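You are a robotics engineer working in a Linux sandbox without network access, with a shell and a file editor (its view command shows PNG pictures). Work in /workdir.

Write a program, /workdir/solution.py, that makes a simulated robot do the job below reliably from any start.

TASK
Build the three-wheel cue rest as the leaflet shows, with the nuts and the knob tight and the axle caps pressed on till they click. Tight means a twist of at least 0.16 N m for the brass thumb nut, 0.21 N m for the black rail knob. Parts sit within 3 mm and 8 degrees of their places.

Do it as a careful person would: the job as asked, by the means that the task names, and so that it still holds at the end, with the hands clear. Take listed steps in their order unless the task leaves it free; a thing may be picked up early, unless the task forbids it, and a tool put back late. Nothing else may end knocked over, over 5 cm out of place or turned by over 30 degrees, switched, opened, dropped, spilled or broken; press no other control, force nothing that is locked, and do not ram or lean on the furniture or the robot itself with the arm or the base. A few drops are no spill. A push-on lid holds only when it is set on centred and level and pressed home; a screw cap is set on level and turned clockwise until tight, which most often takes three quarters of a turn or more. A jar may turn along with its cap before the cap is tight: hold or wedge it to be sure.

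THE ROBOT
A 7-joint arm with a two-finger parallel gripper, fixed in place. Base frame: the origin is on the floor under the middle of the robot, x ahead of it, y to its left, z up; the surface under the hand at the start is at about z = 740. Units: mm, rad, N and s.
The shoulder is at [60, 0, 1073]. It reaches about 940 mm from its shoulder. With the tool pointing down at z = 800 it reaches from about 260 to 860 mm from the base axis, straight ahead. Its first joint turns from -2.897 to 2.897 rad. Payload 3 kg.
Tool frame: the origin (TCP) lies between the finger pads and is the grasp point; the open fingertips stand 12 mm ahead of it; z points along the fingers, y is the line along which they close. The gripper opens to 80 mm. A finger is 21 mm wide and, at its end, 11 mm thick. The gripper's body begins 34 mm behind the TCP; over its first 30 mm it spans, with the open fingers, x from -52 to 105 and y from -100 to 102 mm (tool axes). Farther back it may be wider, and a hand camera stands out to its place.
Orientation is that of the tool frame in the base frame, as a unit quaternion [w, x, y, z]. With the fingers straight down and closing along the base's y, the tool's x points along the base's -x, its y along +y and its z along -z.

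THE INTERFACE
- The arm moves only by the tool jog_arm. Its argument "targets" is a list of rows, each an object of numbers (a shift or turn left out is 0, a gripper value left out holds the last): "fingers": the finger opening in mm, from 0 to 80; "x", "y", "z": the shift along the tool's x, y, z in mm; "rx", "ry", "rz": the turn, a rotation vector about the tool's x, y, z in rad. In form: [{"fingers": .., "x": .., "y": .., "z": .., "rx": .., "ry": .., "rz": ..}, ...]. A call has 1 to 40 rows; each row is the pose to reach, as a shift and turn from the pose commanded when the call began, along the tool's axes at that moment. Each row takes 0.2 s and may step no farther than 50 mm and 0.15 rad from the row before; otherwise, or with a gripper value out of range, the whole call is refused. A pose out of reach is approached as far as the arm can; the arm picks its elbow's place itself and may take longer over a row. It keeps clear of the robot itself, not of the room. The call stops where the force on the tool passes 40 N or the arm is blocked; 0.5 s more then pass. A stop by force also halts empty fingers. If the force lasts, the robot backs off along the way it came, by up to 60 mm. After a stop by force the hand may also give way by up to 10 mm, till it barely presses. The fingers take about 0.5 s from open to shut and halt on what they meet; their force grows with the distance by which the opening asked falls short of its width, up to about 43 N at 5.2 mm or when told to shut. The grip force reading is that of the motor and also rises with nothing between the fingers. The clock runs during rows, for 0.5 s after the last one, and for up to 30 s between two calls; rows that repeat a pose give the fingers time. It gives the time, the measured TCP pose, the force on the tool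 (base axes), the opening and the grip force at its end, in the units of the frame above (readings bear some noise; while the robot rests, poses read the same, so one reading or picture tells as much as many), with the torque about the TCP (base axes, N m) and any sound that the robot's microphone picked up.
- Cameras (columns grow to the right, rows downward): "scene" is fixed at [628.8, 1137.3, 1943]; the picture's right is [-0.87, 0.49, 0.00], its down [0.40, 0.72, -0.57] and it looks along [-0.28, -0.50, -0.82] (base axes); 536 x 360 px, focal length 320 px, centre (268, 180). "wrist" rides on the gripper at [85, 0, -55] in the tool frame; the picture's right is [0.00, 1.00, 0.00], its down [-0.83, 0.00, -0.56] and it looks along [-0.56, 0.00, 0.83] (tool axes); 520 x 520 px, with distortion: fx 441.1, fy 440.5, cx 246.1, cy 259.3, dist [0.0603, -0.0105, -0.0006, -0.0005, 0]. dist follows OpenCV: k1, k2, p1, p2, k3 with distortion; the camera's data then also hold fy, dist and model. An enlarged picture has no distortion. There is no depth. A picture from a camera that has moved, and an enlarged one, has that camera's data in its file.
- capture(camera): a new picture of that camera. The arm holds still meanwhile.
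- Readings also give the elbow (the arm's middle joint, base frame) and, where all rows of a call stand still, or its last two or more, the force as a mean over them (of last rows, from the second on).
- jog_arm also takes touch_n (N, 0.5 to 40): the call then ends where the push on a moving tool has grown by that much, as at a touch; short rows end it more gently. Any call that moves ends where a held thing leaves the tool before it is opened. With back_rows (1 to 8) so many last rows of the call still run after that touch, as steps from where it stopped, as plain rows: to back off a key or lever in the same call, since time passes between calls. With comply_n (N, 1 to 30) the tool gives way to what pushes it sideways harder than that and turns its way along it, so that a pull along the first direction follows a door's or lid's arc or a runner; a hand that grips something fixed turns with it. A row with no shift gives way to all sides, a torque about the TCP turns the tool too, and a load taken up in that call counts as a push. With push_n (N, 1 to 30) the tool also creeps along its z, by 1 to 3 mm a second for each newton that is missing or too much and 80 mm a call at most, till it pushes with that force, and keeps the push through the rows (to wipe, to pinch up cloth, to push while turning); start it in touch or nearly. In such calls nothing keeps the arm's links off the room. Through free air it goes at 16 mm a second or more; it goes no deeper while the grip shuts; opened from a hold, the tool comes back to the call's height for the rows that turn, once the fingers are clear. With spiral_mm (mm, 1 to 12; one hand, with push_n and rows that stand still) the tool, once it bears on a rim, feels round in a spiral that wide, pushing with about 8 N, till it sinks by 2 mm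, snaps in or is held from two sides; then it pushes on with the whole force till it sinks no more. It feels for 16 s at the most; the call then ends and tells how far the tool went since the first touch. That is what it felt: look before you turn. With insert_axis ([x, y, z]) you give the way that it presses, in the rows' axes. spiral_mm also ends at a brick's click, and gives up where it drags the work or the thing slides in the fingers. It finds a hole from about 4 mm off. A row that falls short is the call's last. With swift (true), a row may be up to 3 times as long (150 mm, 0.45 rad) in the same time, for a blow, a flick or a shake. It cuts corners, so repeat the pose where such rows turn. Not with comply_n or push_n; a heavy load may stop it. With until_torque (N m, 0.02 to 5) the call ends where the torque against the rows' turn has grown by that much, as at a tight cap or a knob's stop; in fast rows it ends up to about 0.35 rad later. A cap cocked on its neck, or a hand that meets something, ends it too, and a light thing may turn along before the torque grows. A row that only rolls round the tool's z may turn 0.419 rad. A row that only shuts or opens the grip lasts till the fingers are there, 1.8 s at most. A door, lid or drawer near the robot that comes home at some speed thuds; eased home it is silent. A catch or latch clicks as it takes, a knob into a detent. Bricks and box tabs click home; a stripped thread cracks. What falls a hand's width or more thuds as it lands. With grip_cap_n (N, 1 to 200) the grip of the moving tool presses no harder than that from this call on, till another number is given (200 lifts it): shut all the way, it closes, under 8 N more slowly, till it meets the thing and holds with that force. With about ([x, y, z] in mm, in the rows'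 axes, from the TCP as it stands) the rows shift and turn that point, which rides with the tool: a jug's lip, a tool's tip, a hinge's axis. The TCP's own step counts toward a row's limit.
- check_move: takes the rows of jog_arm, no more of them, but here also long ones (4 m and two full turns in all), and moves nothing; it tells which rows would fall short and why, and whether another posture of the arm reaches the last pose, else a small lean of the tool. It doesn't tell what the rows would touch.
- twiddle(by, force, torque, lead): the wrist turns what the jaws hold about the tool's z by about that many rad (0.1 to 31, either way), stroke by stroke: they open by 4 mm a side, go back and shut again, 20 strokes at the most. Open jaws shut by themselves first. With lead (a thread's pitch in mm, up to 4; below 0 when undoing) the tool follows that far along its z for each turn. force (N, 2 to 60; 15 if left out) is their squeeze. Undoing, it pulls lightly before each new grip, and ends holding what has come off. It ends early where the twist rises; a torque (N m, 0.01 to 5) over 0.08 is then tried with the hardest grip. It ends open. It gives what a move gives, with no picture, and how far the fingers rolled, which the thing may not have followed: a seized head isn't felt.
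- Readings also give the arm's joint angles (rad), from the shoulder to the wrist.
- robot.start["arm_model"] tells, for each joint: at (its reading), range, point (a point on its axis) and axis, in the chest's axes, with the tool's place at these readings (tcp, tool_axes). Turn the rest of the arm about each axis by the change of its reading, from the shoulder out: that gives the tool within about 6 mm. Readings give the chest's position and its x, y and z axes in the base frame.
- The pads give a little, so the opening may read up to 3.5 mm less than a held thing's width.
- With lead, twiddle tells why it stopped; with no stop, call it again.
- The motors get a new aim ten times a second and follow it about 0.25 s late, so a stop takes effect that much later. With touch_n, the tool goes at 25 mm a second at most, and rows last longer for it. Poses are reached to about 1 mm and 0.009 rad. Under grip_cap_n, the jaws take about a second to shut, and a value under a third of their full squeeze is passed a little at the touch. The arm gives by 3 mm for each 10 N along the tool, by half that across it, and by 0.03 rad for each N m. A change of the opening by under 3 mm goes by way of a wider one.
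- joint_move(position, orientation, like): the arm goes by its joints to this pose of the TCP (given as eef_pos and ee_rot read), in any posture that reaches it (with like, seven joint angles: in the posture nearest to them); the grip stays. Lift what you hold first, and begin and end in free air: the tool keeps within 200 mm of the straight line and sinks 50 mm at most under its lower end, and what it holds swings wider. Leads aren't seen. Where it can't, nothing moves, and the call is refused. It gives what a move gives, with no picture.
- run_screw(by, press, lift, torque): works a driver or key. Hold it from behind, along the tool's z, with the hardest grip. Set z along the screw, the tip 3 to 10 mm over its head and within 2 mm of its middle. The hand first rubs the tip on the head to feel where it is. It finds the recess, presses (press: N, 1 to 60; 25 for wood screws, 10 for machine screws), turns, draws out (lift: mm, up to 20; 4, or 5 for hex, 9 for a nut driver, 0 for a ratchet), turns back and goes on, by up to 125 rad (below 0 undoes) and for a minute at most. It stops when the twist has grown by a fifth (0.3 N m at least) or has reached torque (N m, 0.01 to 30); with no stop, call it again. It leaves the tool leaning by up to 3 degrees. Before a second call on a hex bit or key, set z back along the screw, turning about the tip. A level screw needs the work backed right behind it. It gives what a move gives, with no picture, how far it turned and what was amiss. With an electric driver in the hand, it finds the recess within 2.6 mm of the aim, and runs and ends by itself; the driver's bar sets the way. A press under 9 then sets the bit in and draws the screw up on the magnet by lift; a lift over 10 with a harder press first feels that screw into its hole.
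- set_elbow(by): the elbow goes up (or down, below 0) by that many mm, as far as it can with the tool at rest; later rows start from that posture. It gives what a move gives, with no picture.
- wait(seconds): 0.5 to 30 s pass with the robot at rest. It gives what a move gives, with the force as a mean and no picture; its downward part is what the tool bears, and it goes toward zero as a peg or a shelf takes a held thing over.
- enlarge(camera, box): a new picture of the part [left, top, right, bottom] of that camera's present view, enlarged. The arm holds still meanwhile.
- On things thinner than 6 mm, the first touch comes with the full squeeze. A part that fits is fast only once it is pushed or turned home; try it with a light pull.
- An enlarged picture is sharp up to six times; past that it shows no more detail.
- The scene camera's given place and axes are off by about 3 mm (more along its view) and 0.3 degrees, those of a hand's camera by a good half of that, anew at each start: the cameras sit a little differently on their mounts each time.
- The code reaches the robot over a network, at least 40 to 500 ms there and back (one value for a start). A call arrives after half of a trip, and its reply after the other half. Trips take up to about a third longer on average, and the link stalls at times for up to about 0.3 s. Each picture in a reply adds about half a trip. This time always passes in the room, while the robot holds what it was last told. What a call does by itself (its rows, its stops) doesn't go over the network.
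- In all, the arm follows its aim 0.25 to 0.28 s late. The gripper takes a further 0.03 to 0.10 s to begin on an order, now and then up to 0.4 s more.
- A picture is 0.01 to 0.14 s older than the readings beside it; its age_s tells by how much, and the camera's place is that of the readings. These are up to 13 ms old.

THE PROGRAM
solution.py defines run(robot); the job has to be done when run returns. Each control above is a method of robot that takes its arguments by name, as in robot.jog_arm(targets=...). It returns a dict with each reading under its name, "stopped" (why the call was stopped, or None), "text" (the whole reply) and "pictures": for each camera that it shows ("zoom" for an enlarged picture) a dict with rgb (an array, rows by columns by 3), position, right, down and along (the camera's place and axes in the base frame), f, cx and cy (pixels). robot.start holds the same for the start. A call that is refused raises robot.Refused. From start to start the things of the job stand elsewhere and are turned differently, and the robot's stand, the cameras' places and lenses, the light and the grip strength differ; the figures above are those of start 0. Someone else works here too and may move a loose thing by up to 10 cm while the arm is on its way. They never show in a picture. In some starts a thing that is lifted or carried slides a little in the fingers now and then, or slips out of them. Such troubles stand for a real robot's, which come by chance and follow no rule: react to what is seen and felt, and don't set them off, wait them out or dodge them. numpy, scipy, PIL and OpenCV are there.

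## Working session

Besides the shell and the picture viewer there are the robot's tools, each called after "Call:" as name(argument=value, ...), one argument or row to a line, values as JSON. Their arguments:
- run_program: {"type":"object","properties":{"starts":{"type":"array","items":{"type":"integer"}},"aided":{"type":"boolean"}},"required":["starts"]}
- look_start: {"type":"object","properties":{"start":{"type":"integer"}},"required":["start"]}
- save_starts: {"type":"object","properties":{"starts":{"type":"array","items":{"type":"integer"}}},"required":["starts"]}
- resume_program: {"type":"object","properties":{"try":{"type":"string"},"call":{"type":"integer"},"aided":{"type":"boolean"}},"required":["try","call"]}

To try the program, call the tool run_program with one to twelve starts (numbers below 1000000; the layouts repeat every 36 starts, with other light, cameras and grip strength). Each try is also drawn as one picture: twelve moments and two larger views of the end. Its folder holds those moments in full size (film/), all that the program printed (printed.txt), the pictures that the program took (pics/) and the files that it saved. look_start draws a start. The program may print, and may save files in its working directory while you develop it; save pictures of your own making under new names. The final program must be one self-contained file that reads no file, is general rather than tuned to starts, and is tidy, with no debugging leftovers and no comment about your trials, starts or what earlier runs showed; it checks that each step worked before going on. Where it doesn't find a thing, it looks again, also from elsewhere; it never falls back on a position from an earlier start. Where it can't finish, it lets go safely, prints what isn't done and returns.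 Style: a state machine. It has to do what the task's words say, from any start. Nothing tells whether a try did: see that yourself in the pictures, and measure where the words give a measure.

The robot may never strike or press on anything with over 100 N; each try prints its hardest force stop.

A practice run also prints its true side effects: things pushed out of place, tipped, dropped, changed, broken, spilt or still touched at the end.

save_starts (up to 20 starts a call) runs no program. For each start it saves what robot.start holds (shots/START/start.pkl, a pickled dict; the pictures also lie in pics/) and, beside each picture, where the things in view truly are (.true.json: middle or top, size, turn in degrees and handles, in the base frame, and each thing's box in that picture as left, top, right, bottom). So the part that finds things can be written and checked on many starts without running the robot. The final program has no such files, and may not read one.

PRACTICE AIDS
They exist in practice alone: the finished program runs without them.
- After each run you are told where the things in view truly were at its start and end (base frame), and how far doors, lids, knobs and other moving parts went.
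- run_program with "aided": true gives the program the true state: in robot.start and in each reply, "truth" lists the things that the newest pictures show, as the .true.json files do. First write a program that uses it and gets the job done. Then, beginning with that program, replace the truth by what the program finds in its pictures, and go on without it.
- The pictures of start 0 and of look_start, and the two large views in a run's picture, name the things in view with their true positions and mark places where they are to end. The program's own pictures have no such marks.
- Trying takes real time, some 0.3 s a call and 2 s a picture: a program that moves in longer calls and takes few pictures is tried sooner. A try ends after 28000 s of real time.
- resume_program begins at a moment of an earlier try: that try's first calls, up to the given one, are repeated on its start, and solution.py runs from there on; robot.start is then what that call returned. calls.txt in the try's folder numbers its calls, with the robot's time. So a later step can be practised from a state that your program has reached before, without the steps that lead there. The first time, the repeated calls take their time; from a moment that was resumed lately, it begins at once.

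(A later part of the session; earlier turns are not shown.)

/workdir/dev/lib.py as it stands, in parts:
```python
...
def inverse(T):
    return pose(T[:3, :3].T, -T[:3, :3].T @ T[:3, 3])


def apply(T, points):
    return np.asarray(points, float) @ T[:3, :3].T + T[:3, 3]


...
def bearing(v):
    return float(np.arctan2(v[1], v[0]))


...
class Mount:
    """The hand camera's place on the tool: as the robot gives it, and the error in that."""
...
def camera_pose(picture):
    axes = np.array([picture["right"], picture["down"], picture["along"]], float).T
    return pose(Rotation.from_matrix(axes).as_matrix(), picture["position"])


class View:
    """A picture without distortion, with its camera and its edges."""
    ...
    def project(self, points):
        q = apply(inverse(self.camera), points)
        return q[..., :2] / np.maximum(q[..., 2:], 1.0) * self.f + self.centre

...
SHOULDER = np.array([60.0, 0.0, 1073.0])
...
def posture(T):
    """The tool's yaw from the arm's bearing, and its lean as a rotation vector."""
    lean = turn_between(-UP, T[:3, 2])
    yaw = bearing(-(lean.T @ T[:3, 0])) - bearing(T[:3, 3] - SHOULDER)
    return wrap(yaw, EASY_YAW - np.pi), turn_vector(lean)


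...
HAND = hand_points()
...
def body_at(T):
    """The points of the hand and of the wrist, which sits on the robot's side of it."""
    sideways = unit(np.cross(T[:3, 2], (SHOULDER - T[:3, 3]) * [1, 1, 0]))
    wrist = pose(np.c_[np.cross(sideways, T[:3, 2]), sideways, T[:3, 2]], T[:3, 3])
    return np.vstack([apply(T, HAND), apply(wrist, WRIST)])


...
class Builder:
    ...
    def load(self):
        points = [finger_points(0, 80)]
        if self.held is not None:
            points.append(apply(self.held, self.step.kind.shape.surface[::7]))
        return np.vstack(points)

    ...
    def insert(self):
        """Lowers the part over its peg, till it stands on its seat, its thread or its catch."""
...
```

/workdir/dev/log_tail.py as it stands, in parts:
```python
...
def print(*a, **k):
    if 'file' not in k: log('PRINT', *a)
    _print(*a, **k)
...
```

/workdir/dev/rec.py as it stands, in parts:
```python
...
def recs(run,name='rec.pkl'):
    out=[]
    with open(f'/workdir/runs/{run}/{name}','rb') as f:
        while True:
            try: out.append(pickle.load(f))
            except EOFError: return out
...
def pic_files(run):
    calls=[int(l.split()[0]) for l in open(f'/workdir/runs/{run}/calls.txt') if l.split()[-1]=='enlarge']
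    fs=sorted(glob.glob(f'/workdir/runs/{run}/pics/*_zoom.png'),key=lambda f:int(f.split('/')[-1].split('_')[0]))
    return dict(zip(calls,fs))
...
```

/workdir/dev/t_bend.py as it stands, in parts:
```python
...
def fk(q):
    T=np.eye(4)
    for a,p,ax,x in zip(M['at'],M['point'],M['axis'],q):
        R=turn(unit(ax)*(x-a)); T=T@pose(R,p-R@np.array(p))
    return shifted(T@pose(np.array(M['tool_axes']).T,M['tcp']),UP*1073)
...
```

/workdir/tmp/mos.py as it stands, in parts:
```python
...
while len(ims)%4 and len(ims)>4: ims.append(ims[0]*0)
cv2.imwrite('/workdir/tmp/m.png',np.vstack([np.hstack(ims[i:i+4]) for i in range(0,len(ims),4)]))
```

Call:
run_program(
  starts=[72,73,74,79,80,82,83,84,85,86,88,89],
  aided=true,
)

```text
start 72: the program ran to its end; ended at 3048 s after 1636 calls; force stops 1, the hardest at 43 N; side effects: none; picture: runs/025_start72/film.png
truly, at the start (base frame, mm): blue slide arm middle [813.0, -278.0, 757.0], turned -147.0 degrees; wide steel washer middle [562.0, -138.0, 758.0], turned -135.0 degrees; white nylon spacer middle [419.0, -441.0, 753.0], turned -141.0 degrees; blue slide arm middle [675.0, -124.0, 766.0], turned 71.0 degrees; wide steel washer middle [605.0, -180.0, 758.0], turned -135.0 degrees; blue slide arm middle [713.0, -241.0, 766.0], turned -116.0 degrees; wide steel washer middle [647.0, -223.0, 758.0], turned -135.0 degrees; white nylon spacer middle [566.0, -446.0, 753.0], turned 13.0 degrees; orange rest wheel middle [402.0, -401.0, 754.0], turned -7.0 degrees; rail clamp bar middle [643.0, -13.0, 754.0], turned 176.0 degrees; brass thumb nut middle [626.0, -424.0, 748.0], turned -50.0 degrees; black rail knob middle [306.0, -305.0, 753.0], turned 140.0 degrees; cue rest frame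 middle [506.0, -308.0, 773.0], turned -135.0 degrees; cue rest board middle [511.0, -313.0, 750.0], turned -135.0 degrees
truly, at the end (base frame, mm): blue slide arm middle [551.0, -286.0, 778.0], turned 14.0 degrees; wide steel washer middle [572.0, -281.0, 772.0], turned -150.0 degrees; white nylon spacer middle [523.0, -293.0, 775.0], turned -97.0 degrees; orange rest wheel middle [523.0, -293.0, 784.0], turned 111.0 degrees; blue slide arm middle [454.0, -260.0, 778.0], turned 135.0 degrees; orange rest wheel middle [488.0, -329.0, 784.0], turned -138.0 degrees; blue slide arm middle [480.0, -357.0, 778.0], turned -105.0 degrees; wide steel washer middle [474.0, -378.0, 772.0], turned 163.0 degrees; white nylon spacer middle [475.0, -281.0, 775.0], turned -22.0 degrees; orange rest wheel middle [474.0, -281.0, 784.0], turned 8.0 degrees; rail clamp bar middle [573.0, -380.0, 780.0], turned -135.0 degrees; brass thumb nut middle [572.0, -280.0, 780.0], turned 112.0 degrees; black axle cap middle [474.0, -281.0, 795.0], turned 157.0 degrees; brass thumb nut middle [438.0, -245.0, 780.0], turned -3.0 degrees; black axle cap middle [523.0, -293.0, 795.0], turned 126.0 degrees; brass thumb nut middle [474.0, -378.0, 780.0], turned 10.0 degrees
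slide arm: stopped in row 3: the held thing left the tool; the commanded pose is now the measured one
slide arm: test drop
slide arm: the fingers can't get at the part
washer: test drop
thumb nut: stopped in row 3: the held thing left the tool; the commanded pose is now the measured one
thumb nut: test drop
thumb nut: stopped in row 18: the force on the tool passed its limit at 43 N (the readings are from after the stop); the commanded pose is now the measured one
spacer: test drop
wheel: test drop
axle cap: test drop
clamp bar: test drop
The cue rest is built.

start 73: the program ran to its end; ended at 2562 s after 1662 calls; force stops 0; side effects: none; picture: runs/025_start73/film.png
truly, at the start (base frame, mm): blue slide arm middle [71.0, 499.0, 766.0], turned -60.0 degrees; wide steel washer middle [103.0, 527.0, 758.0], turned -45.0 degrees; orange rest wheel middle [539.0, 327.0, 754.0], turned -91.0 degrees; blue slide arm middle [2.0, 712.0, 764.0], turned -80.0 degrees; wide steel washer middle [145.0, 569.0, 758.0], turned -45.0 degrees; orange rest wheel middle [539.0, 186.0, 745.0], turned -146.0 degrees; blue slide arm middle [136.0, 764.0, 766.0], turned -140.0 degrees; wide steel washer middle [187.0, 612.0, 758.0], turned -45.0 degrees; white nylon spacer middle [516.0, 421.0, 753.0], turned 30.0 degrees; orange rest wheel middle [507.0, 134.0, 745.0], turned -67.0 degrees; rail clamp bar middle [216.0, 705.0, 754.0], turned 150.0 degrees; brass thumb nut middle [409.0, 304.0, 756.0], turned -89.0 degrees; black axle cap middle [441.0, 416.0, 754.0], turned -135.0 degrees; brass thumb nut middle [305.0, 288.0, 756.0], turned -73.0 degrees; black axle cap middle [629.0, 196.0, 745.0], turned -121.0 degrees; brass thumb nut middle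 [464.0, 257.0, 756.0], turned 111.0 degrees
truly, at the end (base frame, mm): blue slide arm middle [226.0, 419.0, 778.0], turned -136.0 degrees; wide steel washer middle [244.0, 538.0, 772.0], turned -60.0 degrees; orange rest wheel middle [246.0, 439.0, 784.0], turned -62.0 degrees; blue slide arm middle [323.0, 446.0, 778.0], turned -15.0 degrees; wide steel washer middle [343.0, 441.0, 772.0], turned -75.0 degrees; orange rest wheel middle [259.0, 488.0, 784.0], turned -101.0 degrees; blue slide arm middle [251.0, 516.0, 778.0], turned 105.0 degrees; orange rest wheel middle [294.0, 454.0, 784.0], turned -52.0 degrees; rail clamp bar middle [344.0, 539.0, 780.0], turned 136.0 degrees; brass thumb nut middle [245.0, 538.0, 780.0], turned -74.0 degrees; black axle cap middle [246.0, 439.0, 795.0], turned -105.0 degrees; brass thumb nut middle [210.0, 404.0, 780.0], turned 124.0 degrees; black axle cap middle [295.0, 454.0, 795.0], turned -61.0 degrees; brass thumb nut middle [343.0, 440.0, 780.0], turned 124.0 degrees; black axle cap middle [259.0, 488.0, 795.0], turned -43.0 degrees; black rail knob middle [344.0, 539.0, 794.0], turned 57.0 degrees
slide arm: test drop
washer: test drop
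thumb nut: test drop
spacer: test drop
wheel: test drop
axle cap: test drop
rail knob: test drop
The cue rest is built.

start 74: the program ran to its end; ended at 3188 s after 1626 calls; force stops 0; side effects: none; picture: runs/025_start74/film.png
truly, at the start (base frame, mm): blue slide arm middle [540.0, 506.0, 757.0], turned 176.0 degrees; wide steel washer middle [495.0, 300.0, 758.0], turned -90.0 degrees; orange rest wheel middle [419.0, 13.0, 745.0], turned 157.0 degrees; blue slide arm middle [437.0, 367.0, 766.0], turned -9.0 degrees; wide steel washer middle [555.0, 300.0, 758.0], turned -90.0 degrees; orange rest wheel middle [412.0, -159.0, 745.0], turned -169.0 degrees; blue slide arm middle [429.0, 452.0, 763.0], turned 70.0 degrees; wide steel washer middle [615.0, 300.0, 758.0], turned -90.0 degrees; white nylon spacer middle [413.0, 199.0, 744.0], turned -99.0 degrees; orange rest wheel middle [737.0, 164.0, 745.0], turned 88.0 degrees; rail clamp bar middle [657.0, 473.0, 754.0], turned -55.0 degrees; brass thumb nut middle [708.0, -165.0, 756.0], turned 38.0 degrees; brass thumb nut middle [548.0, -288.0, 748.0], turned 137.0 degrees; brass thumb nut middle [720.0, 48.0, 756.0], turned 16.0 degrees; black rail knob middle [640.0, -21.0, 758.0], turned -153.0 degrees
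truly, at the end (base frame, mm): blue slide arm middle [593.0, 88.0, 778.0], turned -60.0 degrees; wide steel washer middle [604.0, 208.0, 772.0], turned -151.0 degrees; orange rest wheel middle [579.0, 113.0, 784.0], turned -158.0 degrees; blue slide arm middle [506.0, 139.0, 778.0], turned 179.0 degrees; orange rest wheel middle [578.0, 163.0, 784.0], turned -139.0 degrees; blue slide arm middle [593.0, 188.0, 778.0], turned 60.0 degrees; wide steel washer middle [602.0, 70.0, 772.0], turned -121.0 degrees; orange rest wheel middle [535.0, 139.0, 784.0], turned 148.0 degrees; rail clamp bar middle [675.0, 138.0, 780.0], turned -91.0 degrees; brass thumb nut middle [604.0, 208.0, 780.0], turned 52.0 degrees; black axle cap middle [578.0, 163.0, 795.0], turned 107.0 degrees; brass thumb nut middle [603.0, 69.0, 780.0], turned 166.0 degrees; black axle cap middle [535.0, 139.0, 795.0], turned -37.0 degrees; brass thumb nut middle [483.0, 140.0, 780.0], turned -62.0 degrees; black axle cap middle [578.0, 113.0, 795.0], turned 56.0 degrees; black rail knob middle [674.0, 138.0, 794.0], turned -159.0 degrees
slide arm: test drop
slide arm: the part isn't where it was
washer: test drop
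thumb nut: test drop
spacer: test drop
wheel: test drop
axle cap: test drop
clamp bar: test drop
The cue rest is built.

start 79: the program ran to its end; ended at 2682 s after 1613 calls; force stops 0; side effects: none; picture: runs/025_start79/film.png
truly, at the start (base frame, mm): blue slide arm middle [94.0, 645.0, 766.0], turned 122.0 degrees; white nylon spacer middle [662.0, 316.0, 753.0], turned 108.0 degrees; orange rest wheel middle [594.0, 168.0, 745.0], turned -18.0 degrees; blue slide arm middle [216.0, 662.0, 766.0], turned -37.0 degrees; white nylon spacer middle [665.0, 442.0, 744.0], turned -34.0 degrees; orange rest wheel middle [566.0, 372.0, 754.0], turned 13.0 degrees; blue slide arm middle [221.0, 742.0, 766.0], turned -20.0 degrees; white nylon spacer middle [621.0, 303.0, 753.0], turned -156.0 degrees; orange rest wheel middle [513.0, 610.0, 745.0], turned -142.0 degrees; rail clamp bar middle [322.0, 768.0, 754.0], turned 139.0 degrees; brass thumb nut middle [572.0, 312.0, 756.0], turned -34.0 degrees; black axle cap middle [595.0, 259.0, 754.0], turned 137.0 degrees; black axle cap middle [621.0, 390.0, 754.0], turned 41.0 degrees; brass thumb nut middle [485.0, 175.0, 748.0], turned -3.0 degrees; black axle cap middle [622.0, 484.0, 749.0], turned -64.0 degrees; black rail knob middle [561.0, 489.0, 758.0], turned -137.0 degrees
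truly, at the end (base frame, mm): wide steel washer middle [351.0, 572.0, 772.0], turned -134.0 degrees; orange rest wheel middle [364.0, 523.0, 784.0], turned 27.0 degrees; blue slide arm middle [330.0, 454.0, 778.0], turned -135.0 degrees; orange rest wheel middle [351.0, 474.0, 784.0], turned 28.0 degrees; blue slide arm middle [357.0, 551.0, 778.0], turned 105.0 degrees; white nylon spacer middle [350.0, 475.0, 775.0], turned -110.0 degrees; orange rest wheel middle [379.0, 486.0, 762.0], turned 72.0 degrees; rail clamp bar middle [323.0, 768.0, 754.0], turned 139.0 degrees; brass thumb nut middle [351.0, 573.0, 780.0], turned 149.0 degrees
slide arm: stopped in row 3: the held thing left the tool; the commanded pose is now the measured one
slide arm: the part isn't where it was
slide arm: test drop
slide arm: stopped in row 7: the held thing left the tool; the commanded pose is now the measured one
washer: test drop
thumb nut: test drop
spacer: test drop
wheel: test drop
wheel: the fingers can't get at the part
wheel: the fingers can't get at the part
wheel: the fingers can't get at the part
wheel: the fingers can't get at the part
wheel: the fingers can't get at the part
wheel: the fingers can't get at the part
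wheel: the fingers can't get at the part
wheel: the fingers can't get at the part
wheel: the fingers can't get at the part
wheel: the fingers can't get at the part
wheel: the fingers can't get at the part
Not done: 1 x wheel, 3 x axle cap, 1 x clamp bar, 1 x rail knob

start 80: the program ran to its end; ended at 3452 s after 1793 calls; force stops 1, the hardest at 40 N; side effects: none; picture: runs/025_start80/film.png
truly, at the start (base frame, mm): blue slide arm middle [153.0, 698.0, 766.0], turned 48.0 degrees; wide steel washer middle [173.0, 527.0, 758.0], turned -45.0 degrees; white nylon spacer middle [625.0, 334.0, 753.0], turned -135.0 degrees; orange rest wheel middle [563.0, 465.0, 752.0], turned -96.0 degrees; blue slide arm middle [16.0, 659.0, 764.0], turned 15.0 degrees; orange rest wheel middle [555.0, 327.0, 754.0], turned 133.0 degrees; blue slide arm middle [198.0, 642.0, 766.0], turned -96.0 degrees; white nylon spacer middle [603.0, 387.0, 753.0], turned -9.0 degrees; orange rest wheel middle [520.0, 359.0, 754.0], turned 34.0 degrees; rail clamp bar middle [407.0, 625.0, 752.0], turned 148.0 degrees; brass thumb nut middle [357.0, 285.0, 756.0], turned 180.0 degrees; black axle cap middle [405.0, 197.0, 745.0], turned -31.0 degrees; brass thumb nut middle [530.0, 503.0, 752.0], turned -91.0 degrees; black axle cap middle [467.0, 320.0, 754.0], turned 17.0 degrees; brass thumb nut middle [494.0, 159.0, 756.0], turned 104.0 degrees; black rail knob middle [627.0, 243.0, 750.0], turned 116.0 degrees
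truly, at the end (base frame, mm): blue slide arm middle [320.0, 518.0, 778.0], turned 104.0 degrees; wide steel washer middle [411.0, 440.0, 772.0], turned -152.0 degrees; orange rest wheel middle [328.0, 490.0, 784.0], turned -59.0 degrees; blue slide arm middle [389.0, 447.0, 778.0], turned -17.0 degrees; orange rest wheel middle [362.0, 455.0, 784.0], turned 161.0 degrees; blue slide arm middle [291.0, 422.0, 778.0], turned -136.0 degrees; wide steel washer middle [314.0, 540.0, 772.0], turned -61.0 degrees; orange rest wheel middle [312.0, 443.0, 784.0], turned 47.0 degrees; rail clamp bar middle [414.0, 539.0, 780.0], turned -46.0 degrees; brass thumb nut middle [411.0, 440.0, 780.0], turned 133.0 degrees; black axle cap middle [327.0, 490.0, 795.0], turned 41.0 degrees; brass thumb nut middle [315.0, 540.0, 780.0], turned 64.0 degrees; black axle cap middle [312.0, 442.0, 795.0], turned 31.0 degrees; brass thumb nut middle [276.0, 407.0, 780.0], turned 132.0 degrees; black axle cap middle [361.0, 455.0, 795.0], turned -98.0 degrees; black rail knob middle [414.0, 539.0, 794.0], turned -175.0 degrees
slide arm: test drop
washer: test drop
washer: the fingers missed the part
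thumb nut: test drop
thumb nut: the fingers can't get at the part
spacer: test drop
spacer: the fingers missed the part
wheel: test drop
axle cap: test drop
clamp bar: test drop
The cue rest is built.

start 82: the program ran to its end; ended at 2298 s after 1596 calls; force stops 0; side effects: none; picture: runs/025_start82/film.png
truly, at the start (base frame, mm): blue slide arm middle [53.0, 643.0, 757.0], turned -155.0 degrees; wide steel washer middle [173.0, 456.0, 758.0], turned -45.0 degrees; orange rest wheel middle [510.0, 359.0, 754.0], turned -47.0 degrees; blue slide arm middle [295.0, 655.0, 766.0], turned 145.0 degrees; wide steel washer middle [216.0, 499.0, 758.0], turned -45.0 degrees; orange rest wheel middle [540.0, 46.0, 745.0], turned 167.0 degrees; blue slide arm middle [191.0, 714.0, 766.0], turned -49.0 degrees; wide steel washer middle [258.0, 541.0, 758.0], turned -45.0 degrees; white nylon spacer middle [363.0, 209.0, 753.0], turned 29.0 degrees; orange rest wheel middle [435.0, 134.0, 754.0], turned -49.0 degrees; rail clamp bar middle [139.0, 575.0, 754.0], turned -40.0 degrees; brass thumb nut middle [501.0, 115.0, 756.0], turned -20.0 degrees; brass thumb nut middle [430.0, 540.0, 748.0], turned -47.0 degrees; brass thumb nut middle [429.0, 286.0, 756.0], turned -29.0 degrees; black rail knob middle [517.0, 216.0, 758.0], turned -19.0 degrees
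truly, at the end (base frame, mm): blue slide arm middle [321.0, 444.0, 778.0], turned 105.0 degrees; orange rest wheel middle [419.0, 363.0, 793.0], turned -47.0 degrees; blue slide arm middle [295.0, 347.0, 778.0], turned -135.0 degrees; orange rest wheel middle [328.0, 416.0, 784.0], turned -133.0 degrees; blue slide arm middle [393.0, 373.0, 778.0], turned -14.0 degrees; rail clamp bar middle [140.0, 575.0, 754.0], turned -40.0 degrees; brass thumb nut middle [315.0, 466.0, 780.0], turned -2.0 degrees; black rail knob middle [517.0, 216.0, 758.0], turned -19.0 degrees
slide arm: test drop
washer: test drop
thumb nut: test drop
spacer: test drop
wheel: test drop
Not done: 1 x wheel, 3 x axle cap, 1 x clamp bar, 1 x rail knob

start 83: the program ran to its end; ended at 3866 s after 1808 calls; force stops 0; side effects: none; picture: runs/025_start83/film.png
truly, at the start (base frame, mm): blue slide arm middle [522.0, 354.0, 757.0], turned 104.0 degrees; wide steel washer middle [595.0, 350.0, 758.0], turned -90.0 degrees; blue slide arm middle [556.0, 537.0, 766.0], turned 80.0 degrees; wide steel washer middle [655.0, 350.0, 758.0], turned -90.0 degrees; orange rest wheel middle [790.0, -73.0, 754.0], turned 122.0 degrees; blue slide arm middle [631.0, 549.0, 765.0], turned 82.0 degrees; wide steel washer middle [715.0, 350.0, 758.0], turned -90.0 degrees; orange rest wheel middle [714.0, -233.0, 745.0], turned -153.0 degrees; rail clamp bar middle [801.0, 476.0, 754.0], turned -16.0 degrees; brass thumb nut middle [673.0, -70.0, 756.0], turned -171.0 degrees; brass thumb nut middle [518.0, -35.0, 748.0], turned 98.0 degrees; black rail knob middle [820.0, -144.0, 758.0], turned -149.0 degrees
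truly, at the end (base frame, mm): blue slide arm middle [602.0, 190.0, 778.0], turned -180.0 degrees; wide steel washer middle [701.0, 259.0, 772.0], turned -166.0 degrees; blue slide arm middle [690.0, 240.0, 778.0], turned 60.0 degrees; wide steel washer middle [662.0, 349.0, 756.0], turned -100.0 degrees; orange rest wheel middle [790.0, -73.0, 754.0], turned 122.0 degrees; blue slide arm middle [690.0, 138.0, 778.0], turned -59.0 degrees; orange rest wheel middle [714.0, -233.0, 745.0], turned -153.0 degrees; rail clamp bar middle [801.0, 476.0, 754.0], turned -16.0 degrees; brass thumb nut middle [673.0, -70.0, 756.0], turned -171.0 degrees; brass thumb nut middle [518.0, -35.0, 748.0], turned 98.0 degrees; black rail knob middle [820.0, -144.0, 758.0], turned -149.0 degrees; cue rest frame middle [675.0, 189.0, 773.0], turned -90.0 degrees; cue rest board middle [683.0, 190.0, 750.0], turned -90.0 degrees
slide arm: test drop
washer: test drop
Not done: 1 x washer, 3 x thumb nut, 3 x spacer, 3 x wheel, 3 x axle cap, 1 x clamp bar, 1 x rail knob

start 84: the program ran to its end; ended at 2442 s after 1667 calls; force stops 0; side effects: none; picture: runs/025_start84/film.png
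truly, at the start (base frame, mm): blue slide arm middle [781.0, 41.0, 766.0], turned -130.0 degrees; white nylon spacer middle [530.0, -474.0, 753.0], turned -4.0 degrees; orange rest wheel middle [385.0, -434.0, 754.0], turned -69.0 degrees; blue slide arm middle [794.0, -61.0, 766.0], turned -28.0 degrees; white nylon spacer middle [548.0, -574.0, 744.0], turned 12.0 degrees; orange rest wheel middle [262.0, -515.0, 745.0], turned 125.0 degrees; blue slide arm middle [893.0, -190.0, 766.0], turned -106.0 degrees; wide steel washer middle [753.0, -187.0, 758.0], turned -135.0 degrees; white nylon spacer middle [506.0, -511.0, 753.0], turned 178.0 degrees; orange rest wheel middle [387.0, -634.0, 745.0], turned 85.0 degrees; rail clamp bar middle [870.0, -14.0, 751.0], turned -76.0 degrees; brass thumb nut middle [284.0, -421.0, 756.0], turned 169.0 degrees; black axle cap middle [351.0, -361.0, 754.0], turned -138.0 degrees; brass thumb nut middle [670.0, -420.0, 756.0], turned -93.0 degrees; black axle cap middle [420.0, -248.0, 745.0], turned 17.0 degrees; brass thumb nut middle [511.0, -437.0, 756.0], turned 77.0 degrees
truly, at the end (base frame, mm): blue slide arm middle [587.0, -321.0, 778.0], turned -106.0 degrees; wide steel washer middle [681.0, -244.0, 772.0], turned -136.0 degrees; orange rest wheel middle [584.0, -244.0, 784.0], turned -54.0 degrees; blue slide arm middle [563.0, -223.0, 778.0], turned 135.0 degrees; orange rest wheel middle [631.0, -257.0, 784.0], turned 170.0 degrees; blue slide arm middle [659.0, -250.0, 778.0], turned 14.0 degrees; wide steel washer middle [582.0, -341.0, 772.0], turned -151.0 degrees; orange rest wheel middle [595.0, -293.0, 784.0], turned 114.0 degrees; rail clamp bar middle [681.0, -343.0, 780.0], turned -135.0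 degrees; brass thumb nut middle [581.0, -341.0, 780.0], turned -177.0 degrees; black axle cap middle [631.0, -257.0, 795.0], turned -93.0 degrees; brass thumb nut middle [681.0, -245.0, 780.0], turned -18.0 degrees; black axle cap middle [583.0, -244.0, 795.0], turned 62.0 degrees; brass thumb nut middle [547.0, -207.0, 780.0], turned 92.0 degrees; black axle cap middle [595.0, -294.0, 795.0], turned -112.0 degrees; black rail knob middle [681.0, -344.0, 794.0], turned -3.0 degrees
slide arm: test drop
washer: test drop
thumb nut: test drop
spacer: test drop
wheel: test drop
axle cap: test drop
clamp bar: test drop
The cue rest is built.

start 85: the program ran to its end; ended at 3504 s after 1952 calls; force stops 0; side effects: none; picture: runs/025_start85/film.png
truly, at the start (base frame, mm): blue slide arm middle [141.0, 589.0, 766.0], turned -14.0 degrees; orange rest wheel middle [547.0, 226.0, 754.0], turned 46.0 degrees; blue slide arm middle [216.0, 813.0, 766.0], turned 14.0 degrees; white nylon spacer middle [570.0, 151.0, 744.0], turned -77.0 degrees; orange rest wheel middle [395.0, 295.0, 752.0], turned 110.0 degrees; blue slide arm middle [183.0, 743.0, 766.0], turned 118.0 degrees; orange rest wheel middle [454.0, 383.0, 754.0], turned 123.0 degrees; rail clamp bar middle [216.0, 658.0, 754.0], turned -134.0 degrees; brass thumb nut middle [467.0, 298.0, 756.0], turned 81.0 degrees; black axle cap middle [723.0, 344.0, 745.0], turned -110.0 degrees; brass thumb nut middle [627.0, 333.0, 756.0], turned -171.0 degrees; black axle cap middle [413.0, 234.0, 745.0], turned 114.0 degrees; black rail knob middle [634.0, 441.0, 758.0], turned -43.0 degrees; cue rest frame middle [379.0, 506.0, 773.0], turned -45.0 degrees; cue rest board middle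 [384.0, 511.0, 750.0], turned -45.0 degrees
truly, at the end (base frame, mm): blue slide arm middle [330.0, 452.0, 778.0], turned -135.0 degrees; blue slide arm middle [427.0, 479.0, 778.0], turned -15.0 degrees; white nylon spacer middle [363.0, 521.0, 775.0], turned -17.0 degrees; blue slide arm middle [355.0, 549.0, 778.0], turned 105.0 degrees; rail clamp bar middle [217.0, 658.0, 754.0], turned -134.0 degrees; brass thumb nut middle [349.0, 571.0, 780.0], turned 96.0 degrees; cue rest frame middle [381.0, 504.0, 773.0], turned -45.0 degrees; cue rest board middle [384.0, 511.0, 750.0], turned -45.0 degrees
slide arm: test drop
washer: test drop
thumb nut: test drop
spacer: test drop
Not done: 1 x spacer, 3 x wheel, 3 x axle cap, 1 x clamp bar, 1 x rail knob

start 86: the program ran to its end; ended at 3219 s after 1769 calls; force stops 0; side effects: none; picture: runs/025_start86/film.png
truly, at the start (base frame, mm): blue slide arm middle [101.0, 705.0, 766.0], turned -18.0 degrees; white nylon spacer middle [679.0, 386.0, 753.0], turned -112.0 degrees; orange rest wheel middle [426.0, 337.0, 752.0], turned -140.0 degrees; blue slide arm middle [132.0, 850.0, 764.0], turned 88.0 degrees; white nylon spacer middle [642.0, 429.0, 753.0], turned 73.0 degrees; orange rest wheel middle [552.0, 250.0, 752.0], turned -73.0 degrees; blue slide arm middle [183.0, 606.0, 766.0], turned -43.0 degrees; white nylon spacer middle [514.0, 207.0, 744.0], turned 163.0 degrees; orange rest wheel middle [462.0, 417.0, 754.0], turned -45.0 degrees; rail clamp bar middle [283.0, 795.0, 754.0], turned -54.0 degrees; brass thumb nut middle [480.0, 706.0, 748.0], turned 7.0 degrees; black axle cap middle [400.0, 399.0, 754.0], turned 94.0 degrees; brass thumb nut middle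 [317.0, 420.0, 748.0], turned -103.0 degrees; black axle cap middle [547.0, 384.0, 754.0], turned -169.0 degrees; brass thumb nut middle [501.0, 463.0, 756.0], turned -55.0 degrees; black axle cap middle [584.0, 564.0, 754.0], turned 169.0 degrees
truly, at the end (base frame, mm): blue slide arm middle [356.0, 623.0, 778.0], turned 105.0 degrees; wide steel washer middle [351.0, 643.0, 772.0], turned -60.0 degrees; orange rest wheel middle [364.0, 594.0, 784.0], turned -94.0 degrees; blue slide arm middle [428.0, 551.0, 778.0], turned -15.0 degrees; orange rest wheel middle [400.0, 558.0, 784.0], turned -98.0 degrees; blue slide arm middle [331.0, 524.0, 778.0], turned -135.0 degrees; wide steel washer middle [449.0, 545.0, 772.0], turned -45.0 degrees; orange rest wheel middle [351.0, 544.0, 784.0], turned -30.0 degrees; rail clamp bar middle [450.0, 644.0, 780.0], turned -44.0 degrees; brass thumb nut middle [449.0, 545.0, 780.0], turned 69.0 degrees; black axle cap middle [351.0, 544.0, 795.0], turned 125.0 degrees; brass thumb nut middle [350.0, 643.0, 780.0], turned 167.0 degrees; black axle cap middle [364.0, 595.0, 795.0], turned -139.0 degrees; brass thumb nut middle [315.0, 509.0, 780.0], turned -55.0 degrees; black axle cap middle [400.0, 558.0, 795.0], turned -109.0 degrees; black rail knob middle [450.0, 644.0, 794.0], turned 54.0 degrees
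slide arm: test drop
washer: test drop
thumb nut: test drop
spacer: test drop
wheel: test drop
axle cap: test drop
clamp bar: test drop
The cue rest is built.

start 88: the program ran to its end; ended at 2689 s after 1608 calls; force stops 1, the hardest at 40 N; side effects: none; picture: runs/025_start88/film.png
truly, at the start (base frame, mm): blue slide arm middle [599.0, 345.0, 766.0], turned 47.0 degrees; white nylon spacer middle [515.0, -6.0, 744.0], turned 116.0 degrees; orange rest wheel middle [547.0, -108.0, 754.0], turned 106.0 degrees; blue slide arm middle [738.0, 257.0, 766.0], turned 1.0 degrees; wide steel washer middle [655.0, 200.0, 758.0], turned -90.0 degrees; white nylon spacer middle [838.0, -57.0, 744.0], turned 37.0 degrees; orange rest wheel middle [512.0, -156.0, 745.0], turned 46.0 degrees; blue slide arm middle [700.0, 334.0, 766.0], turned 89.0 degrees; wide steel washer middle [715.0, 200.0, 758.0], turned -90.0 degrees; orange rest wheel middle [796.0, -280.0, 754.0], turned -50.0 degrees; rail clamp bar middle [802.0, 351.0, 754.0], turned -159.0 degrees; brass thumb nut middle [771.0, -224.0, 756.0], turned 125.0 degrees; brass thumb nut middle [816.0, -203.0, 756.0], turned -74.0 degrees; black axle cap middle [697.0, -99.0, 754.0], turned 34.0 degrees; black axle cap middle [620.0, -154.0, 754.0], turned 8.0 degrees; cue rest frame middle [676.0, 40.0, 773.0], turned -90.0 degrees
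truly, at the end (base frame, mm): blue slide arm middle [692.0, -12.0, 778.0], turned -60.0 degrees; wide steel washer middle [703.0, 107.0, 772.0], turned 90.0 degrees; orange rest wheel middle [634.0, 38.0, 784.0], turned 120.0 degrees; blue slide arm middle [605.0, 39.0, 778.0], turned 179.0 degrees; wide steel washer middle [702.0, -31.0, 772.0], turned -105.0 degrees; white nylon spacer middle [634.0, 38.0, 775.0], turned 111.0 degrees; orange rest wheel middle [678.0, 64.0, 784.0], turned -136.0 degrees; blue slide arm middle [692.0, 89.0, 778.0], turned 60.0 degrees; orange rest wheel middle [677.0, 14.0, 784.0], turned -21.0 degrees; rail clamp bar middle [773.0, 38.0, 780.0], turned -90.0 degrees; brass thumb nut middle [582.0, 40.0, 780.0], turned 81.0 degrees; black axle cap middle [677.0, 13.0, 795.0], turned 72.0 degrees; brass thumb nut middle [703.0, 108.0, 780.0], turned -60.0 degrees; black axle cap middle [634.0, 38.0, 795.0], turned 45.0 degrees; brass thumb nut middle [702.0, -31.0, 780.0], turned 37.0 degrees; black axle cap middle [678.0, 64.0, 795.0], turned 53.0 degrees
slide arm: test drop
washer: test drop
thumb nut: test drop
spacer: test drop
wheel: test drop
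axle cap: test drop
clamp bar: test drop
The cue rest is built.

start 89: the program ran to its end; ended at 5243 s after 2540 calls; force stops 0; side effects: none; picture: runs/025_start89/film.png
truly, at the start (base frame, mm): blue slide arm middle [22.0, 702.0, 766.0], turned -76.0 degrees; wide steel washer middle [173.0, 598.0, 758.0], turned -45.0 degrees; orange rest wheel middle [613.0, 323.0, 754.0], turned -53.0 degrees; blue slide arm middle [155.0, 682.0, 766.0], turned -145.0 degrees; wide steel washer middle [216.0, 640.0, 758.0], turned -45.0 degrees; orange rest wheel middle [519.0, 420.0, 754.0], turned -4.0 degrees; blue slide arm middle [118.0, 800.0, 766.0], turned -35.0 degrees; wide steel washer middle [258.0, 682.0, 758.0], turned -45.0 degrees; white nylon spacer middle [482.0, 277.0, 753.0], turned 69.0 degrees; orange rest wheel middle [495.0, 218.0, 754.0], turned 171.0 degrees; rail clamp bar middle [274.0, 790.0, 754.0], turned 122.0 degrees; brass thumb nut middle [229.0, 440.0, 748.0], turned -33.0 degrees; black axle cap middle [423.0, 389.0, 754.0], turned -9.0 degrees; brass thumb nut middle [600.0, 405.0, 756.0], turned -59.0 degrees; black axle cap middle [407.0, 293.0, 754.0], turned 179.0 degrees; brass thumb nut middle [554.0, 295.0, 756.0], turned -163.0 degrees
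truly, at the end (base frame, mm): blue slide arm middle [322.0, 585.0, 778.0], turned 105.0 degrees; wide steel washer middle [316.0, 606.0, 772.0], turned -60.0 degrees; orange rest wheel middle [365.0, 522.0, 784.0], turned -22.0 degrees; blue slide arm middle [296.0, 488.0, 778.0], turned -135.0 degrees; wide steel washer middle [414.0, 510.0, 772.0], turned 139.0 degrees; orange rest wheel middle [317.0, 509.0, 784.0], turned 12.0 degrees; blue slide arm middle [393.0, 515.0, 778.0], turned -14.0 degrees; orange rest wheel middle [329.0, 557.0, 784.0], turned -159.0 degrees; rail clamp bar middle [415.0, 608.0, 780.0], turned 136.0 degrees; brass thumb nut middle [280.0, 472.0, 780.0], turned 13.0 degrees; black axle cap middle [317.0, 509.0, 795.0], turned 7.0 degrees; brass thumb nut middle [414.0, 509.0, 780.0], turned -58.0 degrees; black axle cap middle [329.0, 557.0, 795.0], turned 179.0 degrees; brass thumb nut middle [315.0, 606.0, 780.0], turned -147.0 degrees; black axle cap middle [365.0, 522.0, 795.0], turned -159.0 degrees; black rail knob middle [415.0, 608.0, 794.0], turned -82.0 degrees
slide arm: test drop
washer: test drop
thumb nut: test drop
spacer: test drop
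wheel: test drop
axle cap: test drop
rail knob: test drop
The cue rest is built.
```

```bash
cd /workdir; for s in 72 80 88; do echo "== $s"; grep -n -B7 -A3 "passed its limit" runs/025_start$s/log.txt | head -12 | cut -d' ' -f2- | sed 's/  */ /g' | cut -c1-190; done; echo; for s in 79 82 83 85; do echo "== $s"; grep XDROP runs/025_start$s/log.txt | tail -1 | sed 's/  */ /g' | cut -c1-220; done
```

```text
== 72
3995 1509 #737 grasp w 26 38 yaw 0.65 lean 0.00 held [-0. 0. 8.6] [0. 0.] r 572
4015 1542 #746 in_hand [-0.2 -0.28 8.37] moved [-0.05 -0.28 0.13] axis [-0.01 -0. ] ag [0.46] w 24.7 truth d [-1.05 1.02 -0.54] tilt 0
4020 1547 #749 XDROP still from [ -57.13 -445.35] now [([-80.0, -0.0, 19.0], 0), ([-58.0, -445.0, -13.0], 0)]
4021 1549 #750 PRINT thumb nut: test drop
4021 1549 #750 RECOVER 8 thumb nut hitches 1 q [-1.15 0.56 -0.27 2.12 0.3 0.5 -0.87] elbow z 1300.1
4025 1554 #754 CHOOSE 8 thumb nut hitches 1 q [-1.12 0.48 -0.3 2.13 0.27 0.56 -0.84] elbow z 1316.4
4025 1554 #754 SEARCH 8 thumb nut hitches 1
4034 1563 #759 {} ['the wrist leant on something, up to 31 N', 'stopped in row 18: the force on the tool passed its limit at 43 N (the readings are from after the stop)'] [-1.8, -2.3, -0.8] 
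4034 1563 #759 PRINT thumb nut: stopped in row 18: the force on the tool passed its limit at 43 N (the readings are from after the stop); the commanded pose is now the measured one
4034 1563 #759 RECOVER 8 thumb nut hitches 2 q [-1.5 0.54 -0.2 1.68 0.37 1.17 -2.35] elbow z 1299.7
4035 1565 #760 {'seconds': 0.5} ['the wrist leant on something, up to 12 N'] [0.6, 0.0, -0.6] 79.7
4036 1567 #762 CHOOSE 8 thumb nut hitches 2 q [-1.49 0.53 -0.21 1.7 0.37 1.16 -2.31] elbow z 1306.0
== 80
2568 824 #375 locate spacer [276.67 533.91 757.15] tilt 72 ag [0.13 0.18 0.22] spot [1.61 2.33] 
2663 824 #375 locate rail knob [292.15 534.52 758.15] tilt 91 ag [0.28 0.12 0.28] spot [-13.86 1.72] truth d [ 334.85 -291.52 -8.15] tilt 6
2664 824 #375 likeness axle cap -0.17 shade [-0.51 0.12 -0.2 ]
2665 824 #375 likeness spacer 0.15 shade [-0.35 0.1 -0.25]
2665 824 #375 likeness rail knob -0.12 shade [-0.12 -0.06 -0.2 ]
2665 824 #375 PICK 4 washer hitches 2
2670 824 #375 grasp w 20 28 yaw 1.69 lean 0.00 held [ 0. 0. 10.62] [-0. 0.] r 580
2708 870 #384 {} ['stopped in row 1: the force on the tool passed its limit at 40 N (the readings are from after the stop)'] [0.7, -0.4, 0.5] 24.2
2708 870 #384 PRINT washer: the fingers missed the part
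2708 870 #384 RECOVER 4 washer hitches 3 q [ 0.81 0.64 0.35 2.06 -0.44 0.51 -1.39] elbow z 1276.9
2716 881 #390 joint_move [ 1.07 -0.03 0.12 2.48 0.01 0.7 -0.79]
== 88
1893 647 #343 locate washer [662.36 159.76 750. ] tilt 0 ag [0.45 0.55] spot [-0.17 -5.78] truth d [0.64 0.24 0. ] tilt 180
1952 647 #343 locate spacer [664.2 156.8 745.53] tilt 69 ag [0.19 0.23] spot [-2.01 -2.82] truth d [-149.2 -162.8 -1.53] tilt 0
1999 647 #343 locate axle cap [658.41 157.16 753.81] tilt 71 ag [0.25 0.24] spot [ 3.78 -3.17] truth d [ 38.59 -256.16 0.19] tilt 0
2000 647 #343 likeness spacer 0.20 shade [-0.28 0.43]
2000 647 #343 likeness axle cap -0.06 shade [-0.26 0.54]
2000 647 #343 PICK 4 washer hitches 2
2015 647 #343 grasp w 20 28 yaw 1.05 lean 0.00 held [ 0. -0. 10.6] [ 0. -0.] r 623
2033 681 #348 {'touch_n': 5} ['stopped in row 12: the force on the tool passed its limit at 40 N (the readings are from after the stop)'] [0.2, 0.9, 0.1] 28.0
2048 685 #352 in_hand [ 0.52 0.08 11.29] moved [0.12 0.08 0.17] axis [0. 0.] ag [0.58] w 18.7 truth d [ 0.18 -0.05 0.02] tilt 180
2048 685 #352 CARRY 4 washer hitches 2
2051 688 #354 INSERT 4 washer hitches 2

== 79
 5817 2063 #1207 XDROP moving from [101.88 -11.55] now [([-74.0, -388.0, -16.0], 0), ([50.0, -224.0, -7.0], 0), ([-1.0, -11.0, 1.0], 90)]
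== 82
 4460 1534 #958 XDROP moving from [ 50.13 -87.85] now [([41.0, -78.0, 32.0], 0), ([-99.0, -387.0, -16.0], 0), ([-110.0, -250.0, -7.0], 0)]
== 83
 1874 722 #332 XDROP moving from [11.78 94.55] now [([24.0, 84.0, 3.0], 14), ([2.0, 159.0, -5.0], 42), ([-81.0, -1.0, 11.0], 0)]
== 85
 4093 1511 #835 XDROP moving from [116.81 -53.33] now [([184.0, -150.0, -17.0], 0), ([-103.0, -383.0, -17.0], 0), ([105.0, -47.0, 18.0], 0)]
```

```bash
cd /workdir && grep -l "leant" runs/*/log.txt runs/*/printed.txt 2>/dev/null; sed -n '753,763p' runs/025_start72/calls.txt | cut -c1-330; ls runs/025_start72 | grep -v "^d0\|^d1"; ls runs/025_start72/film; ls runs/025_start72/pics | head -5
```

```text
runs/025_start72/log.txt
753 1552.9 s jog_arm
754 1554.3 s jog_arm
755 1554.6 s check_move
756 1557.2 s jog_arm
757 1557.6 s enlarge
758 1559.1 s check_move
759 1563.4 s jog_arm
760 1564.7 s wait
761 1565.7 s jog_arm
762 1566.7 s jog_arm
763 1567.0 s check_move
calls.txt
film
film.png
log.txt
pics
printed.txt
rec.pkl
solution.py
state.pkl
00_0s.png
01_50s.png
02_123s.png
03_225s.png
04_419s.png
05_653s.png
06_1086s.png
07_1342s.png
08_1658s.png
09_2042s.png
10_2511s.png
11_3048s.png
000_scene.json
000_scene.png
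000_wrist.json
000_wrist.png
002_zoom.json
```

View /workdir/runs/025_start72/film.png

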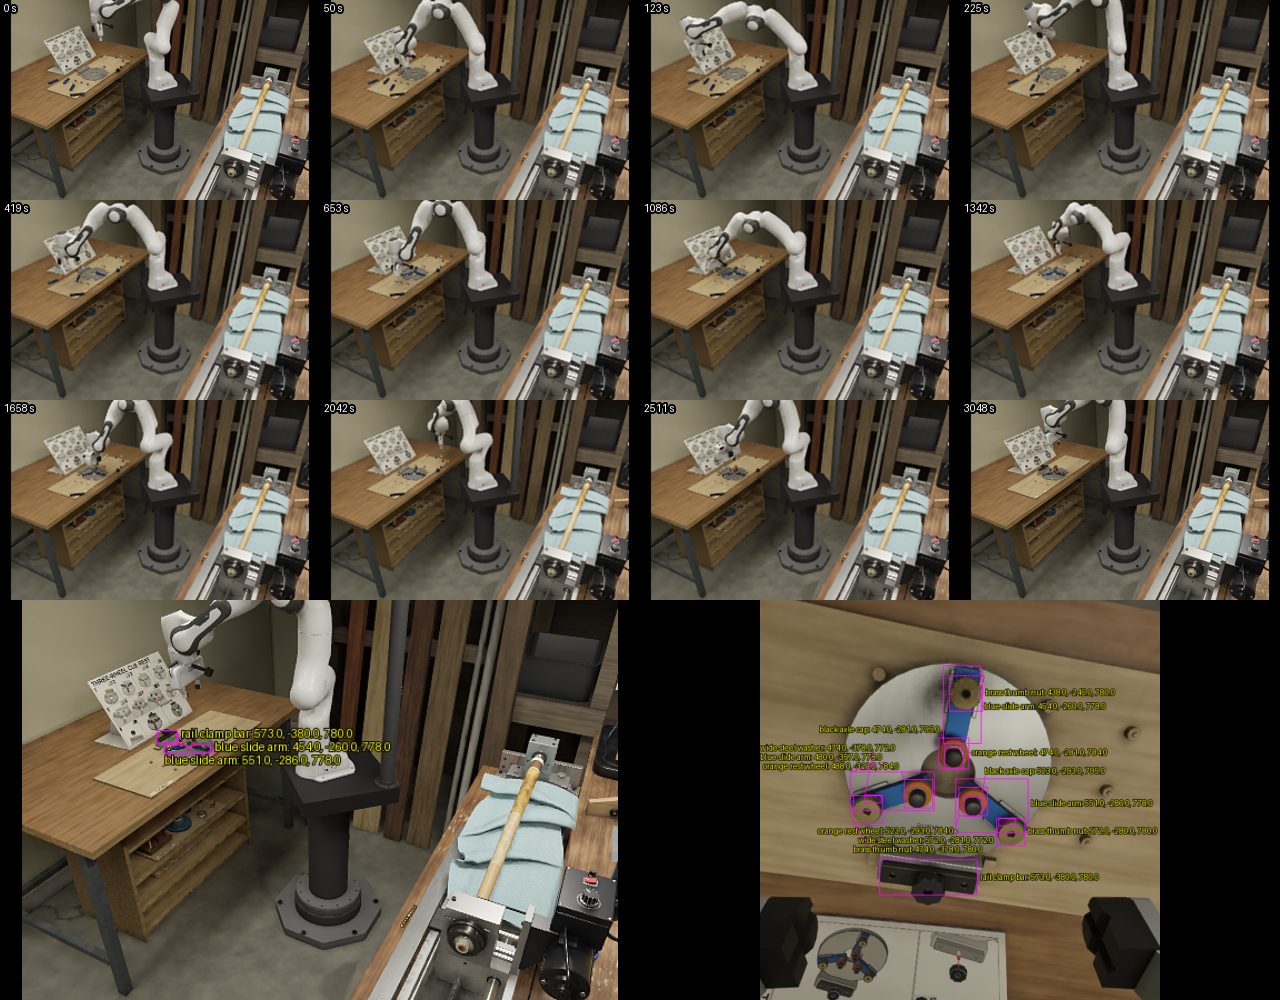

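```bash
cd /workdir && export OMP_NUM_THREADS=1 OPENBLAS_NUM_THREADS=1; cat dev/rec.py; cat > dev/t_wall.py <<'E'
import sys; sys.path.insert(0,'/workdir/dev')
from t_bend import *
import json
st=recs('025_start72','state.pkl')[-1]; B=st['board']
T=fk([-1.5,0.54,-0.2,1.68,0.37,1.17,-2.35]); P=apply(inverse(B),body_at(T))
print('tool',apply(inverse(B),T[:3,3]),'axis',B[:3,:3].T@T[:3,2],'yaw',posture(T)[0])
i=P[:,1].argmin(); print('min y',P[i], 'hand only',P[:len(HAND)][P[:len(HAND),1].argmin()])
for run in sorted(glob.glob('/workdir/runs/02[45]_*')):
    name=run.split('/')[-1]; B=recs(name,'state.pkl')[-1]['board']; lo=[]
    for r in recs(name):
        P=apply(inverse(B),body_at(r['tool'])); lo.append((P[:,1].min(),P[:,1].max(),P[:,0].max()))
    lo=np.array(lo); print(name,'board yaw %.2f'%bearing(B[:3,0]),'shoulder',apply(inverse(B),SHOULDER).round(),'ymin %.0f ymax %.0f xmax %.0f'%(lo[:,0].min(),lo[:,1].max(),lo[:,2].max()))
E
python3 dev/t_wall.py; ls runs/025_start72/pics | awk -F_ '$1>=740 && $1<=790' | grep png | tr '\n' ' '
```

```text
import sys
sys.path.insert(0,'/workdir/dev')
from common import *
def recs(run,name='rec.pkl'):
    out=[]
    with open(f'/workdir/runs/{run}/{name}','rb') as f:
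        while True:
            try: out.append(pickle.load(f))
            except EOFError: return out
BYNAME={k.name:k for k in KINDS.values()}
@cache
def pic_files(run):
    calls=[int(l.split()[0]) for l in open(f'/workdir/runs/{run}/calls.txt') if l.split()[-1]=='enlarge']
    fs=sorted(glob.glob(f'/workdir/runs/{run}/pics/*_zoom.png'),key=lambda f:int(f.split('/')[-1].split('_')[0]))
    return dict(zip(calls,fs))
def views_of(run,r):
    m=Mount(r['mount'][0]); m.error,m.scale=r['mount'][1:]; out=[]
    for v in r['views']:
        f=pic_files(run)[v['call']]
        p=json.load(open(f.replace('.png','.json'))); p['rgb']=cv2.imread(f)[...,::-1]
        w=View(p,m,v['opening']); assert np.abs(w.given-v['given']).max()<0.2,(w.given,v['given']); w.given=v['given']; out.append(w)
    return out
def bench_of(r):
    steps=leaflet_steps()
    for s,f in zip(steps,r['fitted']): s.fitted=f
    b=Bench.__new__(Bench); b.frame,b.steps,b.loose=r['frame'],steps,[]
    return b,steps[r['step']]
def truth_of(r,kind,T):
    p=apply(T,[0,0,12.5]) if kind is ARM else T[:3,3]
    ts=[t for t in r['truth'] if t['name'].endswith(kind.name.split()[-1])]
    if not ts: return None,None
    t=min(ts,key=lambda t:np.linalg.norm(t['centre']-p)); return np.array(t['centre'])-p,t.get('tilt')
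RUNS=sorted(p.split('/')[-1] for p in glob.glob('/workdir/runs/021_start*'))
tool [-111.258 -560.417  172.628] axis [ 0.058  0.305 -0.95 ] yaw 2.0870958416232526
min y [-132.489 -696.29   432.797] hand only [-132.489 -696.29   432.797]
024_start111 board yaw 0.79 shoulder [-591. -131.  324.] ymin -527 ymax 417 xmax 214
024_start113 board yaw 0.79 shoulder [-591. -183.  324.] ymin -477 ymax 434 xmax 293
024_start123 board yaw 0.79 shoulder [-491. -182.  324.] ymin -617 ymax 394 xmax 271
024_start56 board yaw 0.00 shoulder [-523. -240.  323.] ymin -510 ymax 456 xmax 265
024_start57 board yaw 0.79 shoulder [-491. -132.  324.] ymin -555 ymax 489 xmax 309
024_start58 board yaw 0.79 shoulder [-542. -183.  324.] ymin -597 ymax 435 xmax 286
024_start59 board yaw 0.00 shoulder [-523. -239.  323.] ymin -509 ymax 448 xmax 247
024_start60 board yaw -0.00 shoulder [-624. -140.  323.] ymin -558 ymax 469 xmax 236
024_start61 board yaw 0.79 shoulder [-491. -132.  324.] ymin -511 ymax 383 xmax 281
024_start76 board yaw -0.00 shoulder [-523.  -90.  324.] ymin -560 ymax 390 xmax 245
024_start78 board yaw 0.79 shoulder [-641.  -83.  324.] ymin -503 ymax 487 xmax 210
024_start81 board yaw 0.79 shoulder [-591. -182.  324.] ymin -541 ymax 448 xmax 250
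025_start72 board yaw -0.78 shoulder [-542.  -97.  324.] ymin -558 ymax 400 xmax 286
025_start73 board yaw 0.79 shoulder [-492. -182.  324.] ymin -552 ymax 478 xmax 317
025_start74 board yaw 0.00 shoulder [-523. -140.  324.] ymin -539 ymax 514 xmax 256
025_start79 board yaw 0.79 shoulder [-591. -132.  323.] ymin -497 ymax 493 xmax 277
025_start80 board yaw 0.79 shoulder [-541. -133.  324.] ymin -549 ymax 495 xmax 283
025_start82 board yaw 0.79 shoulder [-491.  -83.  324.] ymin -496 ymax 492 xmax 259
025_start83 board yaw 0.00 shoulder [-623. -190.  324.] ymin -442 ymax 408 xmax 248
025_start84 board yaw -0.79 shoulder [-591. -198.  324.] ymin -527 ymax 488 xmax 243
025_start85 board yaw 0.79 shoulder [-590. -132.  323.] ymin -492 ymax 440 xmax 249
025_start86 board yaw 0.79 shoulder [-640. -182.  323.] ymin -550 ymax 443 xmax 241
025_start88 board yaw 0.00 shoulder [-623.  -40.  324.] ymin -530 ymax 407 xmax 240
025_start89 board yaw 0.79 shoulder [-591. -182.  324.] ymin -484 ymax 457 xmax 244
746_zoom.png 747_zoom.png 758_zoom.png 759_zoom.png 762_zoom.png 763_zoom.png 773_zoom.png 774_zoom.png 777_zoom.png 778_zoom.png 783_zoom.png 784_zoom.png 787_zoom.png 788_zoom.png 
```

View /workdir/runs/025_start72/pics/000_scene.png

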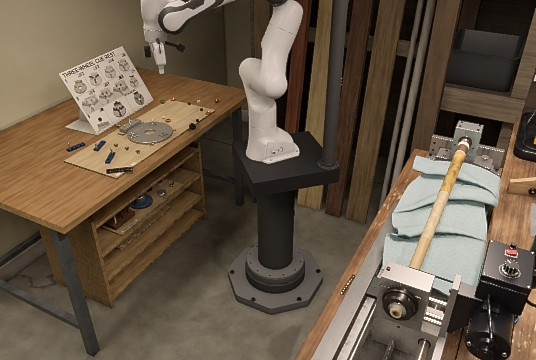

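```bash
cd /workdir && export OMP_NUM_THREADS=1 OPENBLAS_NUM_THREADS=1; cat > dev/t_wall2.py <<'E'
import sys; sys.path.insert(0,'/workdir/dev')
from rec import *
out=[]
for run in ['025_start72','025_start84','025_start83','025_start89']:
    st=recs(run,'state.pkl')[-1]; B=st['board']; m=Mount(st['mount'][0]); m.error,m.scale=st['mount'][1:]
    best=[]
    for c,f in pic_files(run).items():
        p=json.load(open(f.replace('.png','.json')))
        pos=apply(inverse(B),p['position']); al=B[:3,:3].T@np.array(p['along'])
        if al[2]<-0.1 and p['f']<700:
            hit=pos+al*(-pos[2]/al[2]); best.append((hit[1]+al[1]*400,c,f))
    _,c,f=min(best); p=json.load(open(f.replace('.png','.json'))); p['rgb']=cv2.imread(f)[...,::-1]
    v=View(p,m,80); im=np.ascontiguousarray(np.clip(p['rgb'][...,::-1]*1.4,0,255).astype(np.uint8))
    for y in (-500,-600,-650,-700,-750,-800):
        q=v.project(apply(B,[[x,y,-9] for x in (-183,0,200,400)]))
        cv2.polylines(im,[q.astype(np.int32)],False,(0,255,255),1); cv2.putText(im,str(y),tuple(q[1].astype(int)),0,0.4,(255,255,255),1)
    out.append(cv2.resize(im,(560,560))); print(run,c)
cv2.imwrite('/workdir/tmp/m.png',np.vstack([np.hstack(out[:2]),np.hstack(out[2:])]))
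E
python3 dev/t_wall2.py
```

```text
025_start72 728
025_start84 1137
025_start83 1783
025_start89 966
```

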